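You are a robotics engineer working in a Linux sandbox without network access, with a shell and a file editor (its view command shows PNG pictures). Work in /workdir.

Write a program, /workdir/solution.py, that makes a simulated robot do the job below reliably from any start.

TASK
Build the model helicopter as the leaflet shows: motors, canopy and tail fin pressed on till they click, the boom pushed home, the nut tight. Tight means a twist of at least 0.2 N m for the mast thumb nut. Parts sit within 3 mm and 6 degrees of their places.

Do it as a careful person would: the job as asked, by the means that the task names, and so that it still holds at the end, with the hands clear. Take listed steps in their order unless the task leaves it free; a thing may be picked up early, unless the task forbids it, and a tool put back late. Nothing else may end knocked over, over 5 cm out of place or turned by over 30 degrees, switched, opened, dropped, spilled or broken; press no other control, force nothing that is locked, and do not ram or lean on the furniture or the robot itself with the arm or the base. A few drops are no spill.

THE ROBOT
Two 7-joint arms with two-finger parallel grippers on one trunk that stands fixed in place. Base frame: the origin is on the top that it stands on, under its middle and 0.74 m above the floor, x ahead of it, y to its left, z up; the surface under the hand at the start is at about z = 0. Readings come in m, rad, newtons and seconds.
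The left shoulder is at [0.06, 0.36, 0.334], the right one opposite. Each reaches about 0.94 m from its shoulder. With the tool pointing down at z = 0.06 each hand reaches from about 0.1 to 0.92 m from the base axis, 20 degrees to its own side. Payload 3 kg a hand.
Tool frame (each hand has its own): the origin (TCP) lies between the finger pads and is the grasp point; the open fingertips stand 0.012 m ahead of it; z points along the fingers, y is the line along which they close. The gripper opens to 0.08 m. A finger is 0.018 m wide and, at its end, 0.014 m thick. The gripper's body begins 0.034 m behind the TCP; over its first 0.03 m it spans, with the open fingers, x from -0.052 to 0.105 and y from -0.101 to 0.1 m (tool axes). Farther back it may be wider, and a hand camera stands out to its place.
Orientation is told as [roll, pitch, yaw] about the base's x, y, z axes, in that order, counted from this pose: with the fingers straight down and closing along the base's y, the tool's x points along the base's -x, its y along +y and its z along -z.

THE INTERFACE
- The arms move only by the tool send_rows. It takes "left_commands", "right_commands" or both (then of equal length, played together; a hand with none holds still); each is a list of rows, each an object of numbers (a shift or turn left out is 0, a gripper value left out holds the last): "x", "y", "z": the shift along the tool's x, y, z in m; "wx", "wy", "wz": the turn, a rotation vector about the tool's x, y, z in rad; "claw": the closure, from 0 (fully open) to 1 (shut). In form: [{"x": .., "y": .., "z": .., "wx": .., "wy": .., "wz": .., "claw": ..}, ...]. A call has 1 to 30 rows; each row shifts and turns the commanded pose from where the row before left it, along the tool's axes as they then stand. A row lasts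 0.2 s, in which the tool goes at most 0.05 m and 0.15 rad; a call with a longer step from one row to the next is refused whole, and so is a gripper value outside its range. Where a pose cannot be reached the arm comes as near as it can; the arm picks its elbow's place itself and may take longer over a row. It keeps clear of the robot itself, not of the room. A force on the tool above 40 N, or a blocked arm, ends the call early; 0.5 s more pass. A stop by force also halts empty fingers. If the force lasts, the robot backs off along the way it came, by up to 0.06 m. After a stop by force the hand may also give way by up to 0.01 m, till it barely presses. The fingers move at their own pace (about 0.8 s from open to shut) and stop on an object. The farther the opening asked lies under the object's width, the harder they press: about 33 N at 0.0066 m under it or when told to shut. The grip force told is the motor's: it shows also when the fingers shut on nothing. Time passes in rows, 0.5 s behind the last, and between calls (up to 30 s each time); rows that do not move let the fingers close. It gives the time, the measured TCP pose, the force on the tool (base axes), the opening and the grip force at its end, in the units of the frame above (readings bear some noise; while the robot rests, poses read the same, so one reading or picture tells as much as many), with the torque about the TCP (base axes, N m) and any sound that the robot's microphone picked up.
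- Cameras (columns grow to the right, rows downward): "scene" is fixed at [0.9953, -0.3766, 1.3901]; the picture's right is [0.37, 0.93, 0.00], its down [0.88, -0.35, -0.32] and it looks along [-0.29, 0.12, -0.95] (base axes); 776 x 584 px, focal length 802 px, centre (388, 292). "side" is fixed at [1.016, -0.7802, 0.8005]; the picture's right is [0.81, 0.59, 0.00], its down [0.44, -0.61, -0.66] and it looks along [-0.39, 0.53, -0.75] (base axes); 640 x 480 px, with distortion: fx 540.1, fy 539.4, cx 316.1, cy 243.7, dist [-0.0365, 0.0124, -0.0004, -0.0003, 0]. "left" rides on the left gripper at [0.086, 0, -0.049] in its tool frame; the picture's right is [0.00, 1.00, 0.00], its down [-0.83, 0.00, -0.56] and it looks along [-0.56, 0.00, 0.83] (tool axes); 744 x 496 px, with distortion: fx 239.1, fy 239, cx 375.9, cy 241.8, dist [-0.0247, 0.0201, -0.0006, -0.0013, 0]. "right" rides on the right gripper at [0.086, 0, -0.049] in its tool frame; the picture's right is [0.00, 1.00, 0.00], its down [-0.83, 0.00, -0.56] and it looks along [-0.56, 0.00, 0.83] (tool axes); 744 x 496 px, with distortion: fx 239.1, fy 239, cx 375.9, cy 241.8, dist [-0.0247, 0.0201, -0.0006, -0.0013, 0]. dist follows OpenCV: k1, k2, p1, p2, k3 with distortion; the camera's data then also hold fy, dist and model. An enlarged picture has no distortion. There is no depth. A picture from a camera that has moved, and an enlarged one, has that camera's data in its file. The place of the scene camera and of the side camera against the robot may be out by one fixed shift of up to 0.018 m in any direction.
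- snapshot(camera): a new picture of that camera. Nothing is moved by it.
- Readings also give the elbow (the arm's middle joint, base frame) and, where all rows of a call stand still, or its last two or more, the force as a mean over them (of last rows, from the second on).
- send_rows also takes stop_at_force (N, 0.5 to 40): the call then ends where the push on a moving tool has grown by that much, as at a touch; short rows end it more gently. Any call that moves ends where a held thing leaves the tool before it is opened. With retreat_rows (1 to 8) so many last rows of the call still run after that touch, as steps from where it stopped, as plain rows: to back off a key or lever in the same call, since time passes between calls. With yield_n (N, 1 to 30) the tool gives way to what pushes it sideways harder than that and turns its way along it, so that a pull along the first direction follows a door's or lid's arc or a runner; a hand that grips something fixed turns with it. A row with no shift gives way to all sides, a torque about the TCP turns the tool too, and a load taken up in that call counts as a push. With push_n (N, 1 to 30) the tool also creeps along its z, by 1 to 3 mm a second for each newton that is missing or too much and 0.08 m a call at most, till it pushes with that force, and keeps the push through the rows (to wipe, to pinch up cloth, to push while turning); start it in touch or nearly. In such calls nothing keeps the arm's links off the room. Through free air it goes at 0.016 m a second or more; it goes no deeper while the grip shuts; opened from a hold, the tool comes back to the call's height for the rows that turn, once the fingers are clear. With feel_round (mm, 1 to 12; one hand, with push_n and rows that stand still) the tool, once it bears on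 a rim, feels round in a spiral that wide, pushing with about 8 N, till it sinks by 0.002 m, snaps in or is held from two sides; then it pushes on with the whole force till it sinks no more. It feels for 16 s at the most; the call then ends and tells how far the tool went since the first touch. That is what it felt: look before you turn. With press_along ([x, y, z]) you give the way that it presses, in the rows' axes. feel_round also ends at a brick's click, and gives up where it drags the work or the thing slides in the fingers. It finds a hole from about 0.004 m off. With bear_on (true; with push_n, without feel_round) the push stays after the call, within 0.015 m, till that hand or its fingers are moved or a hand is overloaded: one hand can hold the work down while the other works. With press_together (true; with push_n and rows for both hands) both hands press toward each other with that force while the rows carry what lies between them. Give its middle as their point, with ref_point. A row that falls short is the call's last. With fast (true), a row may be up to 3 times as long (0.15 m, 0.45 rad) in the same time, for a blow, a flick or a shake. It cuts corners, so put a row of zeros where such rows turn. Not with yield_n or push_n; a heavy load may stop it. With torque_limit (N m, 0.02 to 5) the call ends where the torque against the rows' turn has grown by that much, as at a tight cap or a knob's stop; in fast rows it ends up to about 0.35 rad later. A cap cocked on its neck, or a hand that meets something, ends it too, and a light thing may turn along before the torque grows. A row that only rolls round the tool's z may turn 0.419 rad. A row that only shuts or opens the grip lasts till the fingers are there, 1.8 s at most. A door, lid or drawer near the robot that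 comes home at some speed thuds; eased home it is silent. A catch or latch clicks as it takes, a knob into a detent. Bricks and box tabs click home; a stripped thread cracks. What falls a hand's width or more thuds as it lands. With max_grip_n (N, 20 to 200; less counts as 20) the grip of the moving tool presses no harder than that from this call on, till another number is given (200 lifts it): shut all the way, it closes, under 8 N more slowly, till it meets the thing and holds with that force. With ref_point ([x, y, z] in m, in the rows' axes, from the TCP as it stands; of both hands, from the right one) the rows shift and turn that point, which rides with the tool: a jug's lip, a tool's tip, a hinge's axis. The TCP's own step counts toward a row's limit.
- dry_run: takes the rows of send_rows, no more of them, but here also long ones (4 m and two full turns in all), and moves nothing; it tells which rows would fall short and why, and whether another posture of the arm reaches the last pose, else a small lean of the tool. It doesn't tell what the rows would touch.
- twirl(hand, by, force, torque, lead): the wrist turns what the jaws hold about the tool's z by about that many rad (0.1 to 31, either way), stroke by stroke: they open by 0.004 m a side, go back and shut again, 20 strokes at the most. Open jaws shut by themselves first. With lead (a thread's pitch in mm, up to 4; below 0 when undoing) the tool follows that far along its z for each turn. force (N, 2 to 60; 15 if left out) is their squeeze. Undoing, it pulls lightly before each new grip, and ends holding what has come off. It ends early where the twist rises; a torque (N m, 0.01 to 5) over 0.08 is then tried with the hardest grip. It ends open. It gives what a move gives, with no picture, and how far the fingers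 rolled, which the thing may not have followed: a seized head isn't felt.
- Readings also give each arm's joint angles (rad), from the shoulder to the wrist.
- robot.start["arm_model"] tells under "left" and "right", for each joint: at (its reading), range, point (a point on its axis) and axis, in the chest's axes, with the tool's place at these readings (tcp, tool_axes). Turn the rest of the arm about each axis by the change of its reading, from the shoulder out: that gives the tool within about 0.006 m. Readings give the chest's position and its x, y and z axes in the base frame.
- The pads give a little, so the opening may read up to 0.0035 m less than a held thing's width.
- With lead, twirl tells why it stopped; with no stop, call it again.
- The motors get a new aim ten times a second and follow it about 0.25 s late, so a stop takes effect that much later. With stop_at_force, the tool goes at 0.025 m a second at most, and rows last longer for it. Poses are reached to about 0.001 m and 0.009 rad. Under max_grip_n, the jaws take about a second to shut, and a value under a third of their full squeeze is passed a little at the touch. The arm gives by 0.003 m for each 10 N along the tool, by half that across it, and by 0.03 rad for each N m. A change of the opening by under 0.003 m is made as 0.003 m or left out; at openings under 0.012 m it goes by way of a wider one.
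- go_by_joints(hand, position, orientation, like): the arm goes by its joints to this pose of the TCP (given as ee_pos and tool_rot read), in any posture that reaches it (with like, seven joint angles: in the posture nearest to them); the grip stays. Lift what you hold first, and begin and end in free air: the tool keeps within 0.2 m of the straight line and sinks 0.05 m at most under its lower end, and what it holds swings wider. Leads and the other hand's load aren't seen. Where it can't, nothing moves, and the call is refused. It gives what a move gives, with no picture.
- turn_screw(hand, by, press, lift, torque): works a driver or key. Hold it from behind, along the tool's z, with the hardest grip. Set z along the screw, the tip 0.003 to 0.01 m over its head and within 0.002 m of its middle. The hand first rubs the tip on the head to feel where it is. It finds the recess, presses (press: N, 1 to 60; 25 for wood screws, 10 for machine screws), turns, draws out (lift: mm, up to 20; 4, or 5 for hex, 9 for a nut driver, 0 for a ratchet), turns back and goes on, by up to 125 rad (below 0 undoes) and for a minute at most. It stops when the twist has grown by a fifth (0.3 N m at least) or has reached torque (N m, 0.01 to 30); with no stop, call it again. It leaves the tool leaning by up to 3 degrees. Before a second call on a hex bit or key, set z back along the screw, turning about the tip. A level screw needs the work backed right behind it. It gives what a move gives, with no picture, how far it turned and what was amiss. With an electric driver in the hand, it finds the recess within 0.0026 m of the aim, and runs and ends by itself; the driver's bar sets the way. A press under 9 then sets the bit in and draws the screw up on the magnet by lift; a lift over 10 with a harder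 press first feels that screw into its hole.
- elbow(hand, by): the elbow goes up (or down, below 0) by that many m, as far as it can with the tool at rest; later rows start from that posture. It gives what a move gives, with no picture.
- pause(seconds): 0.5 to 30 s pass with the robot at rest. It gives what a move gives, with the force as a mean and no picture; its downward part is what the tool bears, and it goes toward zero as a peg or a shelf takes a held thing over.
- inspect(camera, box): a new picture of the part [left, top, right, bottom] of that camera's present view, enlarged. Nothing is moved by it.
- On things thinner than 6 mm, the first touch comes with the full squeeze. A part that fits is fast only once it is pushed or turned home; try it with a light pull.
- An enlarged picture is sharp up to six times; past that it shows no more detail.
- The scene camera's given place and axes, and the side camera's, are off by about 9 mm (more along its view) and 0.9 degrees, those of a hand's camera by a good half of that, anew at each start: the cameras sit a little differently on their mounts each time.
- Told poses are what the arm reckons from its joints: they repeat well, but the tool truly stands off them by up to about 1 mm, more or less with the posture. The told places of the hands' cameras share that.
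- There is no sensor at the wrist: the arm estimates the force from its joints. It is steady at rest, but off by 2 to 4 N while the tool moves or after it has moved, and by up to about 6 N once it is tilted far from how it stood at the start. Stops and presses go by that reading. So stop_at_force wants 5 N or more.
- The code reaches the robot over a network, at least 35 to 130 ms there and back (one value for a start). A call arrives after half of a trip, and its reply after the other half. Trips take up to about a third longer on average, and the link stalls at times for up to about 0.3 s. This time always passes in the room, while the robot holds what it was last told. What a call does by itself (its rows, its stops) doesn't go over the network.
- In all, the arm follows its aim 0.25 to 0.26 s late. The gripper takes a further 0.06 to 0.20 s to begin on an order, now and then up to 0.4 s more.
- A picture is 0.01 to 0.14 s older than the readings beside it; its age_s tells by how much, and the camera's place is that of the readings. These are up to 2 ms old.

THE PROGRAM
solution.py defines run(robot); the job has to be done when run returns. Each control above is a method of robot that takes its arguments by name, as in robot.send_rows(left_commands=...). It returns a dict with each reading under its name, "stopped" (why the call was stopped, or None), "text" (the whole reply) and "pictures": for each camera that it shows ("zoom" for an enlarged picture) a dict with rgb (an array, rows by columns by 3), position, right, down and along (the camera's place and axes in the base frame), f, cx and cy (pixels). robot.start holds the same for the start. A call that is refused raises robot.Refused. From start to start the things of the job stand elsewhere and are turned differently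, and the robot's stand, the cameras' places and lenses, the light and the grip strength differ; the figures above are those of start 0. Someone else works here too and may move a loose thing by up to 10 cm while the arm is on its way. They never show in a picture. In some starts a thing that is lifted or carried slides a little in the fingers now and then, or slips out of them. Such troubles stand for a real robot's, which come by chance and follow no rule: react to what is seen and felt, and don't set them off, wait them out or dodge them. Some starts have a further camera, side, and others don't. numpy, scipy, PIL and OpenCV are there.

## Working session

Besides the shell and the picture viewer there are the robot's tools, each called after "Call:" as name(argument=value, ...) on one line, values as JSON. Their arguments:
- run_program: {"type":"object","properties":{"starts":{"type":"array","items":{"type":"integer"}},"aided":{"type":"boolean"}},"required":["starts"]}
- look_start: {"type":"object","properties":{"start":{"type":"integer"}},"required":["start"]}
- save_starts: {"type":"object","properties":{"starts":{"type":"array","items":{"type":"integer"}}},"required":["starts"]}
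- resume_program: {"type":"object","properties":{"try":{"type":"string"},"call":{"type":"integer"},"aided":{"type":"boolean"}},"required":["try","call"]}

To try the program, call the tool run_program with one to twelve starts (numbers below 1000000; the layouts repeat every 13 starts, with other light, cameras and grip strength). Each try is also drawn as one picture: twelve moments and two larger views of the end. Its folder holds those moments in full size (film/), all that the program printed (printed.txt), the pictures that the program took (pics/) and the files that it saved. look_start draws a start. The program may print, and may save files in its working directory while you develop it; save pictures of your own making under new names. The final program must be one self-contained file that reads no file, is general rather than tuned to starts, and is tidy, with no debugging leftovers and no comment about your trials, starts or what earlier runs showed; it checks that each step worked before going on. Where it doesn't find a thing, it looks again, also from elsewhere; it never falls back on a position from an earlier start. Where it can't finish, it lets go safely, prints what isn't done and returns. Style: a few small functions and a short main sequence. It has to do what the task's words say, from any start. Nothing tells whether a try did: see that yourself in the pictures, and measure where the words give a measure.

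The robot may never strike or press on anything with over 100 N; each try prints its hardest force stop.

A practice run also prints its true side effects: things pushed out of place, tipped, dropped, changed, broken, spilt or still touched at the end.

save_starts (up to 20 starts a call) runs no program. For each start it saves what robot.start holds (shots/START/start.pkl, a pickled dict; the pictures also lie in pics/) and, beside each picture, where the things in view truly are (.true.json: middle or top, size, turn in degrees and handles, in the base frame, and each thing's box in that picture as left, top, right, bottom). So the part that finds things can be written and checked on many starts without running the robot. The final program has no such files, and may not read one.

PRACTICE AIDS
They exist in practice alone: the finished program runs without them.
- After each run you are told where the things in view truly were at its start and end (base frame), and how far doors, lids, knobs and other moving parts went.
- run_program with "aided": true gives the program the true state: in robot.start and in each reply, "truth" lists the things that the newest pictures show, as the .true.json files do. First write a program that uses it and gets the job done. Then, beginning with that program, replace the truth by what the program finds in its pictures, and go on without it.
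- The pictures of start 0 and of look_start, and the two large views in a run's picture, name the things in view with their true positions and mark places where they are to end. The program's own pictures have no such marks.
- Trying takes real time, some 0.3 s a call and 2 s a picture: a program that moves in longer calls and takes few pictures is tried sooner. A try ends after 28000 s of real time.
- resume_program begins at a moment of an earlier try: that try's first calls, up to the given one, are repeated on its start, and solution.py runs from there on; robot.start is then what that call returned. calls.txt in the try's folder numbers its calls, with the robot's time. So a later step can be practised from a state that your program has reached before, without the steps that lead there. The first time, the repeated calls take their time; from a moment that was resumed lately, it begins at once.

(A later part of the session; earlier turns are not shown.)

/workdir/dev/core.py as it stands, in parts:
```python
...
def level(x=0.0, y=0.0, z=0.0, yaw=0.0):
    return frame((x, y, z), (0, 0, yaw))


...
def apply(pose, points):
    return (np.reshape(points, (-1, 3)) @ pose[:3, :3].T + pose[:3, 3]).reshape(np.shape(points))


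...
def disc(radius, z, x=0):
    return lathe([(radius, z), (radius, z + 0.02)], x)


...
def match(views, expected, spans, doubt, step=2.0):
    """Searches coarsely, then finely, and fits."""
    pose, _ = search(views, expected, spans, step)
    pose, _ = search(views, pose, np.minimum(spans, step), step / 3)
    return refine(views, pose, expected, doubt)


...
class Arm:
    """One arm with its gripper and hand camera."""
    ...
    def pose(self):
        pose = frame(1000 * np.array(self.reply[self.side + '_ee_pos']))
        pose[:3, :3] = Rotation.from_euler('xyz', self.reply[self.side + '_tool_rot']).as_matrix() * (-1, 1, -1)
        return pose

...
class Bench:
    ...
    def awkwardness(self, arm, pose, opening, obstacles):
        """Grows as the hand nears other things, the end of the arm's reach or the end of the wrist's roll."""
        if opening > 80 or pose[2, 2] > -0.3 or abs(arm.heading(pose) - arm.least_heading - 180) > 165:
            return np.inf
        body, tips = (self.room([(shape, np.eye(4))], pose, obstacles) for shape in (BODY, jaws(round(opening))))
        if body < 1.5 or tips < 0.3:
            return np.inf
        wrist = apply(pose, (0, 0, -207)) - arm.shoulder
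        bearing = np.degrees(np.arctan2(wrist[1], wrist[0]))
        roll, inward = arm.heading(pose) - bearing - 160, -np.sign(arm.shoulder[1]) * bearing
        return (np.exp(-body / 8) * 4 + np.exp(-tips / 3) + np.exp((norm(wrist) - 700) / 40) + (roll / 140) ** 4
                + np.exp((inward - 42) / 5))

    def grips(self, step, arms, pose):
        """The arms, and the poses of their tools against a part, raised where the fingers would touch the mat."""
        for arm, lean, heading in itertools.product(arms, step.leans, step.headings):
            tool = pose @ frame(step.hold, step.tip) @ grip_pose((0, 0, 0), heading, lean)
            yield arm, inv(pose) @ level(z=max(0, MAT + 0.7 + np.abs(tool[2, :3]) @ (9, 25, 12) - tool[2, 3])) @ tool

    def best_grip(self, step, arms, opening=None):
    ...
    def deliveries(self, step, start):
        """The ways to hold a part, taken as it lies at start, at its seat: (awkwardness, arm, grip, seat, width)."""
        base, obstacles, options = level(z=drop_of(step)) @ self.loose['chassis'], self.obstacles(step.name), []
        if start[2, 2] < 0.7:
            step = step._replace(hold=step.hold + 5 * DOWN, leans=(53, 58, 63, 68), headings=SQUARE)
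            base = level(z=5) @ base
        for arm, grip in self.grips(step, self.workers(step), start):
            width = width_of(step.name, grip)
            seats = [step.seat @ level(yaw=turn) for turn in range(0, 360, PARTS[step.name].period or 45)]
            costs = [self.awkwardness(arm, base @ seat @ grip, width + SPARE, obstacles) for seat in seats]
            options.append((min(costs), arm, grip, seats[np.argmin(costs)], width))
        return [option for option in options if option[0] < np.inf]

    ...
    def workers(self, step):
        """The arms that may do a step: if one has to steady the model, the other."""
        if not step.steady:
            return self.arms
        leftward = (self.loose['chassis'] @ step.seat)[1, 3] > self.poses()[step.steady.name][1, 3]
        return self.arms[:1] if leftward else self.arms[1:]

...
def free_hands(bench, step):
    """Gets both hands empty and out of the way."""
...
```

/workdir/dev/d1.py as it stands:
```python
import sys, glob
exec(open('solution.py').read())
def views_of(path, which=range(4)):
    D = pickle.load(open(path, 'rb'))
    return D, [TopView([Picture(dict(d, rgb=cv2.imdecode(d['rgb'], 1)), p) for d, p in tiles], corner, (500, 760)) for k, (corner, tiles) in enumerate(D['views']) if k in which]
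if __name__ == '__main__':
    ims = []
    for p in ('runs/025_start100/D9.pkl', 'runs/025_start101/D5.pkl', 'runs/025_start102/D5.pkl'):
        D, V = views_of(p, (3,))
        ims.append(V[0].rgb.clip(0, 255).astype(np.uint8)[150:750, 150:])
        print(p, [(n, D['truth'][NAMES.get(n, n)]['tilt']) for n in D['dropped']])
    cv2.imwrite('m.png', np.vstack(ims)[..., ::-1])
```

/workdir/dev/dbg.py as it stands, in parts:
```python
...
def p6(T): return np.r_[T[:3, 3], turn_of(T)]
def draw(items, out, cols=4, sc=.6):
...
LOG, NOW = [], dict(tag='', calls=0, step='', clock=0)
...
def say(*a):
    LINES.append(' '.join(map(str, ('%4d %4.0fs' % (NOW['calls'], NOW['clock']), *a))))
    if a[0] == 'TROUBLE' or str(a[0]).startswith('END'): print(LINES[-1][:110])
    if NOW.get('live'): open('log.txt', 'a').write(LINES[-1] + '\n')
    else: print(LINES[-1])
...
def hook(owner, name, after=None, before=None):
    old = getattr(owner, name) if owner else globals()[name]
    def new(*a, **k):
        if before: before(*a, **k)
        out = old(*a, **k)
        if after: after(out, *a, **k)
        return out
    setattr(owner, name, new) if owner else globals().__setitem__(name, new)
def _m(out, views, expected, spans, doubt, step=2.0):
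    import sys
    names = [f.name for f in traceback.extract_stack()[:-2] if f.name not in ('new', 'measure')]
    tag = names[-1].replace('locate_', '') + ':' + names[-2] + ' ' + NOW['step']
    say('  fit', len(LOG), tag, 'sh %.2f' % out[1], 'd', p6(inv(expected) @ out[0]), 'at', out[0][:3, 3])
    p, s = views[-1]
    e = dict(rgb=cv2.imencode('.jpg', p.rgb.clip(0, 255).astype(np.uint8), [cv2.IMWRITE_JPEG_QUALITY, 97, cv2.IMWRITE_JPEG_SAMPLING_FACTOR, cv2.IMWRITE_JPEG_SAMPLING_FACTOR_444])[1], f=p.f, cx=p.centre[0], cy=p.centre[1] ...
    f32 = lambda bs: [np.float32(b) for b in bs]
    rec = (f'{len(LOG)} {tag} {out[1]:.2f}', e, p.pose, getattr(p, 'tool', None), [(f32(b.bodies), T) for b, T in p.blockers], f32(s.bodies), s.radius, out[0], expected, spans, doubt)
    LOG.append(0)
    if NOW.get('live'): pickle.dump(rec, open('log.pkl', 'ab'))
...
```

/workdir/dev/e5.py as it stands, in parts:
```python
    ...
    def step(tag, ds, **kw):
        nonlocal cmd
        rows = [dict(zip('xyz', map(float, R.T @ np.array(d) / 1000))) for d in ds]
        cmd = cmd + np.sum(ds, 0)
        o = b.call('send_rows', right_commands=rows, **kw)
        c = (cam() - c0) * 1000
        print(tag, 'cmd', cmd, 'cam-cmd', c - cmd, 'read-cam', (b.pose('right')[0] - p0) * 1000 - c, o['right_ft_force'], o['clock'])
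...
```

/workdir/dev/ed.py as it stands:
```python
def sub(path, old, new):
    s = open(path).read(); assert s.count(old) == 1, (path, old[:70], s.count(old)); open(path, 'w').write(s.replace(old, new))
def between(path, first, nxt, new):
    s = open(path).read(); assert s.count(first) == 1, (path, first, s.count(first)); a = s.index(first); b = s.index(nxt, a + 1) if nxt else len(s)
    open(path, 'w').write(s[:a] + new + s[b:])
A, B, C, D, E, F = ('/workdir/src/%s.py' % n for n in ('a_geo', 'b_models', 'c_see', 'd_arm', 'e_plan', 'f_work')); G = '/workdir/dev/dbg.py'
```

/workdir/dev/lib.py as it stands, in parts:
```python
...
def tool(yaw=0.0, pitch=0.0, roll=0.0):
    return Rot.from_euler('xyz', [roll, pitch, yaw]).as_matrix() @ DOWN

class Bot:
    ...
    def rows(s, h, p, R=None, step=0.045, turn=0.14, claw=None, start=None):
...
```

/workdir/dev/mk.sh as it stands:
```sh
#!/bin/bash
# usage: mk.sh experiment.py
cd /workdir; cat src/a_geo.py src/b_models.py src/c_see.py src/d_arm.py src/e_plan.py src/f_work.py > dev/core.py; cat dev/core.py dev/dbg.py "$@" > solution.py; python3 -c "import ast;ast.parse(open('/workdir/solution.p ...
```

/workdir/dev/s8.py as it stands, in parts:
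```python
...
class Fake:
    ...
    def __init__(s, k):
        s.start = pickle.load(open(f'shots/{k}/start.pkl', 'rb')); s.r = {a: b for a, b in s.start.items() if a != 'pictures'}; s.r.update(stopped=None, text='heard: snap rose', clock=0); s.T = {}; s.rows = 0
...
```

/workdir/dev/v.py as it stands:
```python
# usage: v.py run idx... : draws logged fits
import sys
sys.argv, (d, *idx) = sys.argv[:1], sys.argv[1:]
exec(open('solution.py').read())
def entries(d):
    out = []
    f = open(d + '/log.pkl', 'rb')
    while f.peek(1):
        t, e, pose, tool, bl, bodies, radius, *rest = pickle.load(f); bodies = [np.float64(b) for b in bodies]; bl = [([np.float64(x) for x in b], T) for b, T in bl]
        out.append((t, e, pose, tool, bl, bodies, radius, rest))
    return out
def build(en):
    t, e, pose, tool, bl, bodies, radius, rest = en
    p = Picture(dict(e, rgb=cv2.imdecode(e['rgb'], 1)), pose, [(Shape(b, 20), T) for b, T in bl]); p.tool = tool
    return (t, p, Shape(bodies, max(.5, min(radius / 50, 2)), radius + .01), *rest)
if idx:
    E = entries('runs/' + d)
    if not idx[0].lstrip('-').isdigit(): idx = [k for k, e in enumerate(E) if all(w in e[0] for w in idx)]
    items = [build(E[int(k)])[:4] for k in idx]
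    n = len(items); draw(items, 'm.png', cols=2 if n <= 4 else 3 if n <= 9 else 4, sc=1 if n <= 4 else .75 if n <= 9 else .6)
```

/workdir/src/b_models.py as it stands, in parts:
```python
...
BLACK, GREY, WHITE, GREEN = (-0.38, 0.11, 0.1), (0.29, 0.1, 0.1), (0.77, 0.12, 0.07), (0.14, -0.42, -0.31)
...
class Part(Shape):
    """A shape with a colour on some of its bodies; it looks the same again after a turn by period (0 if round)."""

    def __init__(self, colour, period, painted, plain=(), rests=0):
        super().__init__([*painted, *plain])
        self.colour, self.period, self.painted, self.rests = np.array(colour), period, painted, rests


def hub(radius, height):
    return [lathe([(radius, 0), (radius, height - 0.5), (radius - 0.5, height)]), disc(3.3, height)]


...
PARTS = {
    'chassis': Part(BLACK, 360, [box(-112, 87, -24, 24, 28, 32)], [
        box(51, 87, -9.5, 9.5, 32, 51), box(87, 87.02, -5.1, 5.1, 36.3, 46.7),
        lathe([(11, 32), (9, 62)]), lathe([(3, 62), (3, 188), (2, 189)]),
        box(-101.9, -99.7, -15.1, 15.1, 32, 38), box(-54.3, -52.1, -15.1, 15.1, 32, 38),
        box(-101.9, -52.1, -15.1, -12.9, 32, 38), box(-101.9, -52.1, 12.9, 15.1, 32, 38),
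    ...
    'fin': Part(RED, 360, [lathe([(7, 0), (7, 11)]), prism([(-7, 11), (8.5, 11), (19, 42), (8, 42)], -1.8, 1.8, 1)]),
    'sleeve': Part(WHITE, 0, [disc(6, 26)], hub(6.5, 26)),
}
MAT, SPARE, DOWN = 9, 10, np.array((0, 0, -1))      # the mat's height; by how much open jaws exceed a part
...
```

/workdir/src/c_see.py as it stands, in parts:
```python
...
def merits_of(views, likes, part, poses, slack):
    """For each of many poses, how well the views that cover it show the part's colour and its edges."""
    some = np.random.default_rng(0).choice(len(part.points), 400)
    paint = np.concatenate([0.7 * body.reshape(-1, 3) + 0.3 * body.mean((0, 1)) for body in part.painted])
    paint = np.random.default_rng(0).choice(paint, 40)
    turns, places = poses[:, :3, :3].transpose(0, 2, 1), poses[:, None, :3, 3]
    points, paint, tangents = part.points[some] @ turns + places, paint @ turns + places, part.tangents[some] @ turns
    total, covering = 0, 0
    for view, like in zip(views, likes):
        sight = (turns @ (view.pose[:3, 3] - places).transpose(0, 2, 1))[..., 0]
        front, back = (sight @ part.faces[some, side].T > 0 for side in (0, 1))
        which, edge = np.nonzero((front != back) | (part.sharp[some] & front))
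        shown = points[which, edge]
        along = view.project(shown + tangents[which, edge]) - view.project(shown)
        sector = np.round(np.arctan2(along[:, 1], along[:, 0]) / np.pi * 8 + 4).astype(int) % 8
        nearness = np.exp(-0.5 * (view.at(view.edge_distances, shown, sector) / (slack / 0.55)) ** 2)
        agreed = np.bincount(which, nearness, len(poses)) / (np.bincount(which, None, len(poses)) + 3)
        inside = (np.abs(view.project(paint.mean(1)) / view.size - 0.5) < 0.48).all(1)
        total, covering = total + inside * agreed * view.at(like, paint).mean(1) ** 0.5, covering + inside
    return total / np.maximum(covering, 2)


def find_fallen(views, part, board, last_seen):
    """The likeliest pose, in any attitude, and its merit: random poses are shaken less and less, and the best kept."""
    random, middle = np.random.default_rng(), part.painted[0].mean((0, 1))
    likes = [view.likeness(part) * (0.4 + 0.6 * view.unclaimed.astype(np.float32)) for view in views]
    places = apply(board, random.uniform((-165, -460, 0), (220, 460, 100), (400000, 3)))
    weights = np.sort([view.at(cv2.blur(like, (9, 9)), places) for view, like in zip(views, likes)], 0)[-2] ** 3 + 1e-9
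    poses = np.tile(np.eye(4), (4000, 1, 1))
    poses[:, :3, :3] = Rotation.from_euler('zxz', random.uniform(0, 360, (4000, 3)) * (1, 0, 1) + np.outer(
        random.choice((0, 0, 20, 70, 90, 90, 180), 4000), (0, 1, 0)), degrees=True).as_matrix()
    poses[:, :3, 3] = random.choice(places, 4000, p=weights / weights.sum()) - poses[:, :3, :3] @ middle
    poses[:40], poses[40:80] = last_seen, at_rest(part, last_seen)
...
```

```bash
cd /workdir && export OMP_NUM_THREADS=1 OPENBLAS_NUM_THREADS=1; cat dev/s6.py; python3 - <<'EOF'
exec(open('/workdir/dev/ed.py').read())
sub(B, "    'sleeve': Part(WHITE, 0, [disc(6, 26)], hub(6.5, 26)),", "    'sleeve': Part(WHITE, 0, hub(6.5, 26)[:1], [disc(3.3, 26)]),")
sub(E, """        for arm, grip in self.grips(step, self.workers(step), start):
            width""", """        for arm, grip in self.grips(step, self.workers(step), start):
            width""")
sub(E, """            yield arm, inv(pose) @ level(z=max(0, MAT + 0.7 + np.abs(tool[2, :3]) @ (9, 25, 12) - tool[2, 3])) @ tool
""", """            if tool[2, 2] < -0.5:
                yield arm, inv(pose) @ level(z=max(0, MAT + 0.7 + np.abs(tool[2, :3]) @ (9, 25, 12) - tool[2, 3])) @ tool
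""")
sub(E, "if opening > 80 or pose[2, 2] > -0.3 or abs(", "if opening > 80 or abs(")
sub(E, "leans=(53, 58, 63, 68)", "leans=(56, 62, 68)")
EOF
dev/mk.sh; python3 dev/d3.py 100/D8:sleeve 100/D8:sleeve 100/D8:sleeve 101/D5:sleeve
```

```text
import sys
sys.argv, ks = sys.argv[:1], sys.argv[1:]
exec(open('dev/s4.py').read().split("if __name__")[0])
exec(open('dev/s5.py').read().split("exec(open('solution.py').read())")[1].split("if __name__")[0])
say = lambda *a: None
M = {}
hook(None, 'find', lambda o, v, p, *a: M.__setitem__(([n for n in PARTS if PARTS[n] is p] + ['chassis'])[0], o[1]))
for k in ks:
    t = time.time()
    try: b = bench_of(k)
    except Trouble as e: print(k, e); continue
    S = pickle.load(open(f'runs/020_start{k}/S.pkl', 'rb')); tr = S['truth2'] + S['truth']
    out = []
    for n, p in PARTS.items():
        T = true_pose(tr, n); d = inv(T) @ b.loose[n]; per = p.period or 1e-9
        out.append('%s %.2f %.1f/%.0f' % (n[:3] + n.split()[-1][:1], M[n], norm(d[:3, 3]), (yaw_of(d) + per / 2) % per - per / 2))
    print(k, '%.0fs' % (time.time() - t), ' | '.join(out))
100/D8 sleeve        9s err [-0. -1. -1.] tilt 90.0 (free 99.5 low 6.7) true 90 z 0.016 shares 0.71 0.72
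100/D8 sleeve        9s err [-0. -1. -1.] tilt 90.0 (free 100.7 low 6.8) true 90 z 0.016 shares 0.73 0.72
100/D8 sleeve        9s err [-0. -1. -1.] tilt 90.0 (free 92.1 low 8.5) true 90 z 0.016 shares 0.72 0.73
101/D5 sleeve        9s err [-135. -175.  -17.] tilt 65.9 (free 65.9 low 98.1) true 0 z 0.126 shares 0.68 0.35
```

```bash
cd /workdir && export OMP_NUM_THREADS=1 OPENBLAS_NUM_THREADS=1; sed -i "s|dev/s4.py|dev/s8.py|; s|out.append('%s|n in ('sleeve', 'nut', 'chassis', 'fin', 'balance bar') and out.append('%s|" dev/s6.py; (python3 dev/s6.py 0 1 2 3 4 5 6 > /tmp/o0.txt 2>&1 & python3 dev/s6.py 7 8 9 10 11 12 > /tmp/o1.txt 2>&1; wait); cat /tmp/o0.txt /tmp/o1.txt | cut -c1-200
```

```text
0 34s chac 0.67 1.5/0 | balb 0.66 1.2/0 | nutn 0.52 2.4/0 | finf 0.67 0.6/-1 | sles 0.46 1.2/0
1 37s chac 0.56 1.6/-0 | balb 0.63 2.4/-1 | nutn 0.49 0.5/0 | finf 0.65 1.9/0 | sles 0.39 0.9/0
2 31s chac 0.58 1.0/-1 | balb 0.61 1.2/-1 | nutn 0.49 1.0/0 | finf 0.58 1.1/0 | sles 0.48 0.8/0
3 33s chac 0.63 0.8/0 | balb 0.75 0.5/0 | nutn 0.51 2.0/0 | finf 0.55 1.2/3 | sles 0.48 1.5/0
4 34s chac 0.63 0.6/0 | balb 0.68 0.7/0 | nutn 0.48 1.4/0 | finf 0.46 0.7/18 | sles 0.43 0.3/0
5 31s chac 0.65 0.6/-0 | balb 0.63 0.8/-1 | nutn 0.53 0.5/0 | finf 0.61 0.3/3 | sles 0.41 0.3/0
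6 35s chac 0.66 0.5/0 | balb 0.70 1.3/0 | nutn 0.54 0.7/0 | finf 0.63 0.5/4 | sles 0.49 1.1/0
7 34s chac 0.66 0.4/-0 | balb 0.65 0.5/0 | nutn 0.54 1.4/0 | finf 0.69 2.3/1 | sles 0.46 1.1/0
8 39s chac 0.68 1.3/0 | balb 0.65 2.3/0 | nutn 0.52 0.9/0 | finf 0.64 0.7/0 | sles 0.48 0.8/0
9 34s chac 0.65 0.9/0 | balb 0.64 0.9/-0 | nutn 0.52 0.6/-0 | finf 0.62 1.3/1 | sles 0.49 0.4/-0
10 36s chac 0.70 1.1/0 | balb 0.64 0.8/0 | nutn 0.52 1.2/0 | finf 0.66 0.7/2 | sles 0.48 1.1/0
11 36s chac 0.62 1.2/-1 | balb 0.59 0.9/-1 | nutn 0.52 0.3/0 | finf 0.45 0.7/-14 | sles 0.46 1.1/0
Traceback (most recent call last):
  File "/workdir/dev/s6.py", line 10, in <module>
    try: b = bench_of(k)
             ~~~~~~~~^^^
  File "<string>", line 27, in bench_of
FileNotFoundError: [Errno 2] No such file or directory: 'runs/020_start12/S.pkl'
```

```bash
cd /workdir && export OMP_NUM_THREADS=1 OPENBLAS_NUM_THREADS=1; python3 - <<'EOF'
exec(open('/workdir/dev/ed.py').read())
sub(B, "    'sleeve': Part(WHITE, 0, hub(6.5, 26)[:1], [disc(3.3, 26)]),", "    'sleeve': Part(WHITE, 0, [disc(6, 26)], hub(6.5, 26)),")
sub(B, "        self.colour, self.period, self.painted, self.rests = np.array(colour), period, painted, rests\n",
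 "        self.colour, self.period, self.painted, self.rests = np.array(colour), period, painted, rests\n"
 "        coloured = self.bodies if colour == WHITE else painted\n"
 "        self.paint = np.concatenate([0.7 * body.reshape(-1, 3) + 0.3 * body.mean((0, 1)) for body in coloured])\n")
sub(C, """    paint = np.concatenate([0.7 * body.reshape(-1, 3) + 0.3 * body.mean((0, 1)) for body in part.painted])
    paint = np.random.default_rng(0).choice(paint, 40)
""", "    paint = np.random.default_rng(0).choice(part.paint, 40)\n")
sub(C, "part.painted[0].mean((0, 1))", "part.paint[:part.painted[0].size // 3].mean(0)")
EOF
grep -n "middle" src/c_see.py; sed -i 's/part.paint\[:part.painted\[0\].size \/\/ 3\].mean(0)/part.painted[0].mean((0, 1))/' src/c_see.py; dev/mk.sh; (python3 dev/d3.py 100/D8:sleeve 100/D8:sleeve 100/D2:white 100/D5:boom 101/D2:boom 102/D5:grey > /tmp/o1.txt 2>&1 &  python3 dev/s8.py 3 10 > /tmp/o0.txt 2>&1; wait); cat /tmp/o1.txt; grep -v "^==\|^  " /tmp/o0.txt | cut -c1-330; rm -f state_x.pkl
```

```text
210:    random, middle = np.random.default_rng(), part.paint[:part.painted[0].size // 3].mean(0)
217:    poses[:, :3, 3] = random.choice(places, 4000, p=weights / weights.sum()) - poses[:, :3, :3] @ middle
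100/D8 sleeve        9s err [36. 83.  1.] tilt 71.9 (free 71.9 low 6.8) true 90 z 0.016 shares 0.59 0.42
100/D8 sleeve        9s err [-1. -1. -0.] tilt 90.0 (free 87.3 low 10.3) true 90 z 0.016 shares 0.78 0.77
100/D2 white gear    12s err [-1. -1. -0.] tilt 155.9 (free 155.9 low 8.6) true 155 z 0.019 shares 0.38 0.23
100/D5 boom          16s err [-1.  0.  4.] tilt 180.0 (free 178.0 low 7.8) true 177 z 0.014 shares 0.79 0.77
101/D2 boom          16s err [  1.  10. -17.] tilt 0.0 (free 17.5 low 10.4) true 10 z 0.035 shares 0.41 0.47
102/D5 grey gear     12s err [-1.  1. -0.] tilt 4.1 (free 4.1 low 57.5) true 0 z 0.067 shares 0.54 0.25
survey 34s
red motor ['R', 'D', 'D', 'D', 'D', 'R', 'x:no hand can ge', 'D', 'R', 'R']
blue motor ['D', 'R', 'R', 'x:no hand can ge', 'D', 'D', 'D', 'R', 'x:no hand can ge', 'R']
battery ['x:no grip gets t', 'x:no grip gets t', 'x:no grip gets t', 'x:no grip gets t', 'x:no grip gets t', 'x:no grip gets t', 'x:no grip gets t', 'x:no grip gets t', 'x:no grip gets t', 'x:no grip gets t']
white gear ['D', 'D', 'D', 'R', 'D', 'D', 'R', 'R', 'R', 'D']
grey gear ['R', 'x:no hand can ge', 'R', 'x:no hand can ge', 'D', 'D', 'D', 'D', 'D', 'D']
fin ['x:no grip gets t', 'x:no grip gets t', 'x:no grip gets t', 'x:no grip gets t', 'x:no grip gets t', 'x:no grip gets t', 'x:no hand can ge', 'x:no grip gets t', 'x:no grip gets t', 'x:no grip gets t']
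sleeve ['D', 'x:no hand can ge', 'R', 'R', 'D', 'x:no hand can ge', 'R', 'R', 'D', 'D']
nut ['D', 'x:no grip gets t', 'D', 'D', 'x:no hand can ge', 'D', 'R', 'D', 'D', 'R']
```

```bash
cd /workdir && export OMP_NUM_THREADS=1 OPENBLAS_NUM_THREADS=1; python3 - <<'EOF'
exec(open('/workdir/dev/ed.py').read())
sub(B, "    'sleeve': Part(WHITE, 0, [disc(6, 26)], hub(6.5, 26)),", "    'sleeve': Part(WHITE, 0, [disc(6, 26)], hub(6.5, 26), flanks=hub(6.5, 26)[:1]),")
sub(B, "def __init__(self, colour, period, painted, plain=(), rests=0):", "def __init__(self, colour, period, painted, plain=(), rests=0, flanks=()):")
sub(B, "        coloured = self.bodies if colour == WHITE else painted\n", "")
sub(B, "for body in coloured])", "for body in flanks or painted])")
sub(B, '''    """A shape with a colour on some of its bodies; it looks the same again after a turn by period (0 if round)."""
''', '''    """A shape whose colour shows on its painted bodies, or on its flanks when it has fallen over.

    It looks the same again after a turn by period (0 if round); rests is how far above the mat it is laid out.
    """
''')
EOF
cat > dev/y3.py <<'EOF'

import os
K = int(os.getcwd().split('start')[-1].split('_')[0].split('/')[0]) if 'start' in os.getcwd() else 0
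PLANS = [['red motor', 'white gear', 'boom', 'sleeve', 'nut'], ['blue motor', 'canopy', 'swash plate', 'yellow rotor', 'fin'], ['red motor', 'blue motor', 'battery', 'grey gear', 'black rotor', 'sleeve', 'balance bar']]
DROPS, RNG = list(PLANS[K % 3]) if 100 <= K < 200 else [], np.random.default_rng(K)
hook(Bench, 'travel', lambda *a: NOW.update(carry=False), lambda b, arm, goal: NOW.update(carry=arm.part in DROPS))
_send = Arm.send
def _drop(arm, rows, **o):
    if NOW.get('carry') and arm.part in DROPS:
        k = min(int(RNG.integers(2, 9)), len(rows) // 2); rows = rows[:k + 3]; rows[k]['claw'] = 1 - (arm.opening + 7) / 80
        DROPS.remove(arm.part); NOW['carry'] = False; say('DROP', arm.part, k)
    return _send(arm, rows, **o)
Arm.send = _drop
_persist = persist
def persist(b, step):
    try: _persist(b, step)
    except Trouble:
        if not (100 <= K < 200 and step.name in ('red motor', 'blue motor', 'battery')): raise
        free_hands(b, step); b.lost.pop(step.name, None); b.loose.pop(step.name, None); PARTS.pop(step.name) if step.name not in b.fitted else 0; say('SKIP')
EOF
dev/mk.sh dev/y3.py; python3 dev/s8.py 5 2>&1 | grep -v "^   [0-9]" | tail -22; rm -f state_x.pkl; free -m
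```

```text
  plan ('right head 75 lean 42', 'right head 121 lean 42')
== swash plate
  plan ('right head 108 lean 42', 'right head 106 lean 42')
== boom
  plan ('left head 91 lean 0', 'left head 91 lean 1')
  grip canopy right head 91 lean 42
  grip boom left head 91 lean 1
== fin
  plan ('left head 94 lean 0', 'left head 91 lean 1')
  grip canopy right head 91 lean 42
== black rotor
  plan ('right head 61 lean 42', 'right head 151 lean 42')
== sleeve
  plan ('right head 105 lean 42', 'right head 106 lean 42')
== yellow rotor
  plan ('right head 61 lean 42', 'right head 151 lean 42')
== balance bar
  plan ('right head 120 lean 42', 'right head 121 lean 42')
== nut
  plan ('right head 165 lean 0', 'right head 166 lean 0')
  grip fin left head 91 lean 1
  grip nut right head 181 lean 0
               total        used        free      shared  buff/cache   available
Mem:            3984         365        3475          13         368        3619
Swap:              0           0           0
```

```bash
cd /workdir && export OMP_NUM_THREADS=1 OPENBLAS_NUM_THREADS=1; cat > /tmp/t.py <<'EOF'
import sys; sys.argv = ['x', 'none']
exec(open('dev/v.py').read().split('if idx:')[0]); say = lambda *a: None
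for run in ('024_start1', '025_start0', '025_start4', '024_start4'):
    for en in entries('runs/' + run):
        if 'load' in en[0] and not any(w in en[0] for w in ('motor', 'canopy')):
            t, p, shape, found, expected, spans, doubt = build(en); name = ' '.join(t.split()[2:-1]); part = PARTS[name]
            turn = np.radians(15) * min(part.radius, 110) * bool(part.period); t0 = time.time()
            pose, share = match([(p, shape)], expected, (12, 0, 12, 0, 6 if part.period else 2, turn), (2, 0.2, 1.5, 0.1, 2, 10))
            print(run[:3] + run[-1], name[:8].ljust(8), t.split()[-1], p6(inv(expected) @ found).round(1), '-> %.2f' % share, p6(inv(expected) @ pose).round(1), '%.0fs' % (time.time() - t0))
EOF
python3 /tmp/t.py 2>&1 | sed 's/  */ /g' | head -60
```

```text
Traceback (most recent call last):
 File "/tmp/t.py", line 8, in <module>
 pose, share = match([(p, shape)], expected, (12, 0, 12, 0, 6 if part.period else 2, turn), (2, 0.2, 1.5, 0.1, 2, 10))
 ~~~~~^^^^^^^^^^^^^^^^^^^^^^^^^^^^^^^^^^^^^^^^^^^^^^^^^^^^^^^^^^^^^^^^^^^^^^^^^^^^^^^^^^^^^^^^^^^^^^^^^^
 File "<string>", line 1340, in new
 File "<string>", line 1346, in _m
IndexError: list index out of range
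```

```bash
cd /workdir && export OMP_NUM_THREADS=1 OPENBLAS_NUM_THREADS=1; sed -i "s/    tag = names\[-1\]/    names = ['', ''] + names; tag = names[-1]/" dev/dbg.py; dev/mk.sh dev/y3.py; python3 /tmp/t.py 2>&1 | sed 's/  */ /g; s/\[ /[/g; s/-0\. /0 /g; s/ 0\. / 0 /g' | grep -v "battery" | head -60
```

```text
0241 white ge 0.38 [-0.4 0 -0.4 0 1.5 0.1] -> 0.61 [0.1 0.1 2.6 0 -2.7 1.5] 0s
0241 grey gea 0.55 [-0.3 0 -2.4 0 0.1 0.2] -> 0.50 [0.2 0.1 -0.2 0 -1.2 13.6] 0s
0241 swash pl 0.69 [-0.1 0.1 -0.9 0 -0.4 2. ] -> 0.67 [-0.1 0.1 -0.8 0 -0.8 2.1] 0s
0241 boom 0.85 [0.7 -0.2 1.2 0 0.2 0 ] -> 0.85 [0.7 -0.2 1.2 0 0.2 0.1] 1s
0241 fin 0.80 [0.4 0 0.8 0 1.4 0.1] -> 0.88 [0.5 0 0.9 0 1.8 0.1] 0s
0241 black ro 0.57 [0.2 -0.2 0 0 1.3 1. ] -> 0.56 [0.2 -0.2 -0.1 0 1.3 1. ] 1s
0241 sleeve 0.77 [0.5 -0.2 1.1 0.1 0.3 0 ] -> 0.80 [0.5 -0.2 1.1 0 0.3 0.3] 0s
0241 yellow r 0.28 [14.7 0.6 -1.2 0 -1.5 2.3] -> 0.77 [0.5 -0.1 -1.2 0 -1.1 12.8] 1s
0250 white ge 0.43 [0 0 -0.1 0 0 0.1] -> 0.85 [0.2 -0.5 0.1 0 0.2 -5.4] 0s
0250 grey gea 0.35 [-0.8 0 -0.2 0 0.4 0 ] -> 0.87 [-0.7 -0.5 0.3 0 -0.1 0.1] 0s
0250 swash pl 0.40 [-0.5 0 -0.2 0 0 -0.3] -> 0.84 [-0.3 -0.6 0.3 0 -0.1 -1.2] 0s
0250 swash pl 0.27 [-0.1 0 -0.9 0 -0.6 2.7] -> 0.59 [-0.1 -0.9 -1.2 0 0.4 0 ] 0s
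0250 swash pl 0.21 [0.1 0 -0.4 0 0.3 3.3] -> 0.53 [0.2 -1.1 -0.1 0 1.1 0.8] 0s
0250 swash pl 0.26 [0.1 0 0.1 0 1.9 1.2] -> 0.64 [-0.1 -0.8 -0.4 0 2.1 -3.2] 0s
0250 swash pl 0.44 [-0.1 0 -1.1 0 -0.5 0.1] -> 0.84 [0.3 -0.6 0 0. -0.4 -0.1] 0s
0250 boom 0.79 [0.7 0 0.7 0 -0.1 0.2] -> 0.79 [0.7 0 0.7 0 -0.1 0.2] 1s
0250 boom 0.56 [0.4 0 -0.3 0 0.1 -0.4] -> 0.71 [0.3 -0.6 0.1 0 0.5 0.1] 1s
0250 fin 0.65 [0.1 0 0.5 0 0.9 -1.1] -> 0.78 [0.3 -0.2 0.8 0 0.5 -0.6] 0s
0250 black ro 0.31 [11.4 0.2 -0.3 0 -2.2 0.8] -> 0.75 [-0.3 -0.1 -0.9 0 0.6 6.9] 1s
0254 white ge 0.82 [-0.3 0 -0.4 0 0.7 0 ] -> 0.88 [-0.2 0.1 0 0. 0.1 -0.1] 0s
0254 grey gea 0.43 [-0.5 0 -0.8 0 -0.4 -0.1] -> 0.87 [-0.2 0.4 -0.4 0 0.4 -2.3] 0s
0254 swash pl 0.65 [-0.3 0 -1.1 0 -0.3 0.9] -> 0.77 [0.1 0.2 0.3 0 -0.5 0.5] 0s
0254 boom 0.84 [0.1 0 0.8 0 -0.1 0 ] -> 0.82 [0.1 -0.1 1. 0 0.2 0.1] 1s
0254 fin 0.78 [0.1 0 0.3 0 -0.4 -1.1] -> 0.80 [-0.1 0.1 0.1 0 0.5 -1.7] 0s
0254 black ro 0.59 [1.2 0.1 0.3 0 1.3 4.1] -> 0.60 [1.1 0.2 0.1 0 1.1 4.2] 1s
0254 sleeve 0.95 [0.7 0 0.6 0 0.2 0.2] -> 0.91 [0.8 0.1 0.7 0 0.2 1.9] 0s
0254 yellow r 0.26 [5.7 0.3 -1.3 0 0.7 2.7] -> 0.67 [1. 0 0.1 0 2.4 9.1] 1s
0254 yellow r 0.39 [0.2 0 0.8 0 -2.1 2.9] -> 0.64 [-4.7 -0.7 1.6 0 1. 6.6] 1s
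0254 yellow r 0.34 [-0.1 0 0.2 0 0.2 0.5] -> 0.66 [-4.9 -0.5 1.4 0 2.6 3.9] 1s
0254 yellow r 0.38 [0. 0 -0.4 0 0.3 0 ] -> 0.71 [-4.6 -0.5 1.5 0 1.7 3.8] 1s
0254 yellow r 0.38 [-0.2 0 0 0 0.5 0.6] -> 0.68 [-4.9 -0.6 1.7 0 1.3 4. ] 1s
0254 yellow r 0.70 [-4.6 -0.3 2. 0 1. 3.5] -> 0.71 [-4.5 -0.3 2.2 0 0.8 3.5] 1s
0254 balance 0.70 [0.2 0 1.2 0 0.2 -0.1] -> 0.67 [0.2 0 1.6 0 -0.2 -0.2] 1s
0254 nut 0.63 [-0.1 0 -0.2 0 -1. 0 ] -> 0.65 [-0.5 -0.1 -0.5 0 -1.5 -0.1] 0s
0244 white ge 0.47 [-0.3 0.2 -0.7 0 1.6 -0.1] -> 0.59 [0.5 0.2 2.3 0 -2.2 -0.6] 0s
0244 grey gea 0.54 [0.1 -0.3 1.6 -0.1 -1.5 0.3] -> 0.64 [-0.4 -0.5 0 0 -0.6 1.8] 0s
0244 swash pl 0.71 [-0.2 0.1 -0.4 0 -0.8 -0.5] -> 0.76 [-0.1 0.1 -0.2 0 -1. -0.7] 0s
0244 boom 0.59 [-1.4 0 2.1 0 3. 0.9] -> 0.61 [-1.4 0 2.1 0 3.1 1. ] 1s
```

```bash
cd /workdir && export OMP_NUM_THREADS=1 OPENBLAS_NUM_THREADS=1; python3 - <<'EOF'
exec(open('/workdir/dev/ed.py').read())
sub(F, "(2, 0.2, 1.5, 0.1, 2, 10))", "(2, 0.2, 1.5, 0.1, 2, 10 if turn else 0.02))")
EOF
dev/mk.sh dev/y3.py; cat > /tmp/t.py <<'EOF'
import sys; sys.argv = ['x', 'none']
exec(open('dev/v.py').read().split('if idx:')[0]); say = lambda *a: None
items = []
for run in ('024_start1', '024_start4', '024_start0', '024_start2', '025_start8'):
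    for en in entries('runs/' + run):
        if 'load' in en[0] and 'gear' in en[0]:
            t, p, shape, found, expected, spans, doubt = build(en); o = []
            for tilt in (0, 2):
                pose, share = match([(p, shape)], expected, (12, 0, 12, 0, tilt, 0), (2, 0.2, 1.5, 0.1, 2, .02))
                o += ['%.2f' % share, p6(inv(expected) @ pose)[[0, 1, 2, 4]].round(1), 'hole %.1f' % apply(inv(expected) @ pose, (0, 0, -19.7))[0]]
                if run in ('024_start1', '024_start4') and 'white' in t: items.append((f'{run} {tilt} {share:.2f}', p, shape, pose))
            print(run, t[:30], *o)
draw(items, 'm.png', cols=2, sc=1)
EOF
python3 /tmp/t.py 2>&1 | sed 's/  */ /g; s/\[ /[/g'; grep -h -A3 "load:insert .* gear" runs/024_start[14]/log.txt | grep "GAP" | sed 's/  */ /g'
```

```text
024_start1 36 load:insert white gear 0.38 0.60 [0.1 0.1 2.7 -2.9] hole 1.1 0.57 [0.1 0.1 2.7 -2.8] hole 1.1
024_start1 42 load:insert grey gear 0.55 0.53 [0.2 0.1 -0.2 -1.2] hole 0.6 0.53 [0.2 0.1 -0.2 -1.2] hole 0.6
024_start4 36 load:insert white gear 0.47 0.55 [0.5 0.2 2.2 -2.2] hole 1.2 0.57 [0.5 0.2 2.3 -2.2] hole 1.3
024_start4 42 load:insert grey gear 0.54 0.62 [-0.4 -0.5 -0.1 -0.6] hole -0.2 0.59 [0.1 -0.5 0.6 1.6] hole -0.4
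024_start0 36 load:insert white gear 0.60 0.57 [0.9 -0.3 3. -1.6] hole 1.5 0.60 [0.9 -0.3 3. -1.6] hole 1.5
024_start0 42 load:insert grey gear 0.60 0.47 [0.7 -0.4 2.6 -0.5] hole 0.9 0.60 [0.5 -0.5 1.1 1.3] hole 0.0
024_start2 36 load:insert white gear 0.57 0.63 [0.6 -0.2 1. -0.7] hole 0.8 0.52 [1. -0.2 3. -2. ] hole 1.7
024_start2 43 load:insert grey gear 0.60 0.59 [-0.2 0. 2. -1.4] hole 0.2 0.58 [-0.2 -0. 2. -1.2] hole 0.2
025_start8 36 load:insert white gear 0.27 0.79 [0.3 -0.9 0.4 -0.3] hole 0.4 0.62 [0.3 -0.9 0.1 0.3] hole 0.2
025_start8 42 load:insert grey gear 0.31 0.84 [0. -0.7 0.9 0.6] hole -0.1 0.84 [0.1 -0.8 1.1 -0. ] hole 0.1
 213 286s GAP 0.4 lateral [-0.9 0.11 17.67] F [-0.4, -3.6, 2.4]
 237 323s GAP 0.9 lateral [ 0.13 -0.52 4.23] F [0.3, -2.6, 2.6]
 216 283s GAP -0.6 lateral [ 0.29 0.5 16.74] F [-0.2, 0.2, 0.1]
 245 325s GAP -1.0 lateral [1.01 0.19 2.31] F [-1.0, 2.2, -1.5]
```

View /workdir/m.png

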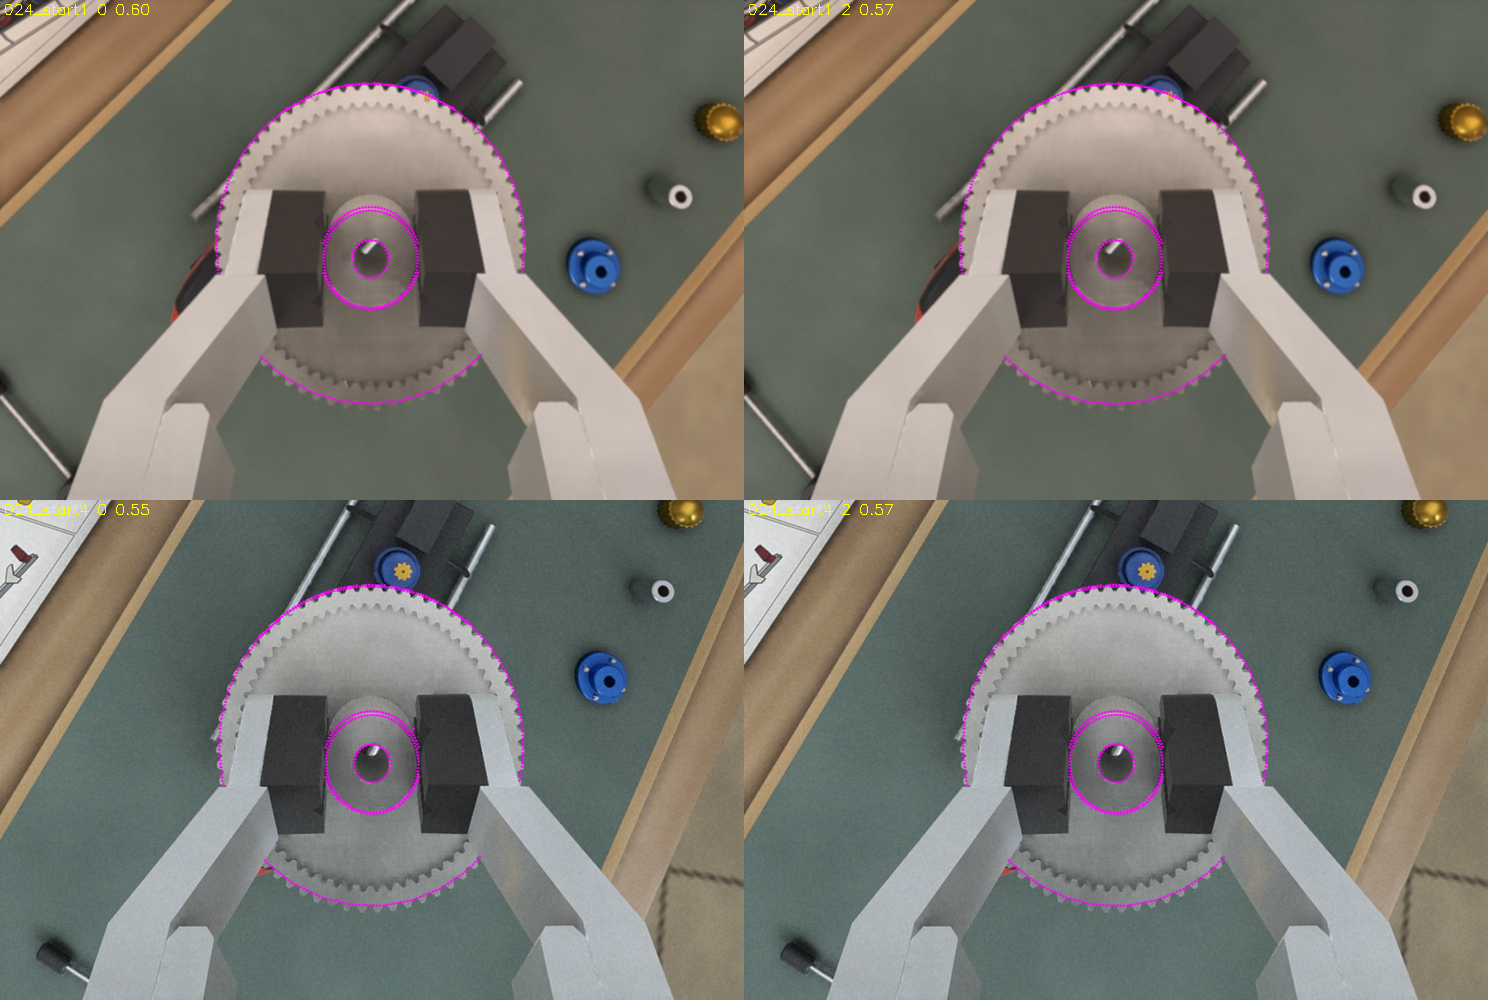

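```bash
cd /workdir; ls; wc -l src/*.py dev/dbg.py dev/y3.py solution.py; cat dev/mk.sh
```

```text
dev
m.png
m0.png
m1.png
old
pics
runs
shots
solution.py
src
start0
   130 src/a_geo.py
   161 src/b_models.py
   237 src/c_see.py
   227 src/d_arm.py
   219 src/e_plan.py
   317 src/f_work.py
   109 dev/dbg.py
    19 dev/y3.py
  1419 solution.py
  2838 total
#!/bin/bash
# usage: mk.sh experiment.py
cd /workdir; cat src/a_geo.py src/b_models.py src/c_see.py src/d_arm.py src/e_plan.py src/f_work.py > dev/core.py; cat dev/core.py dev/dbg.py "$@" > solution.py; python3 -c "import ast;ast.parse(open('/workdir/solution.py').read())"
```

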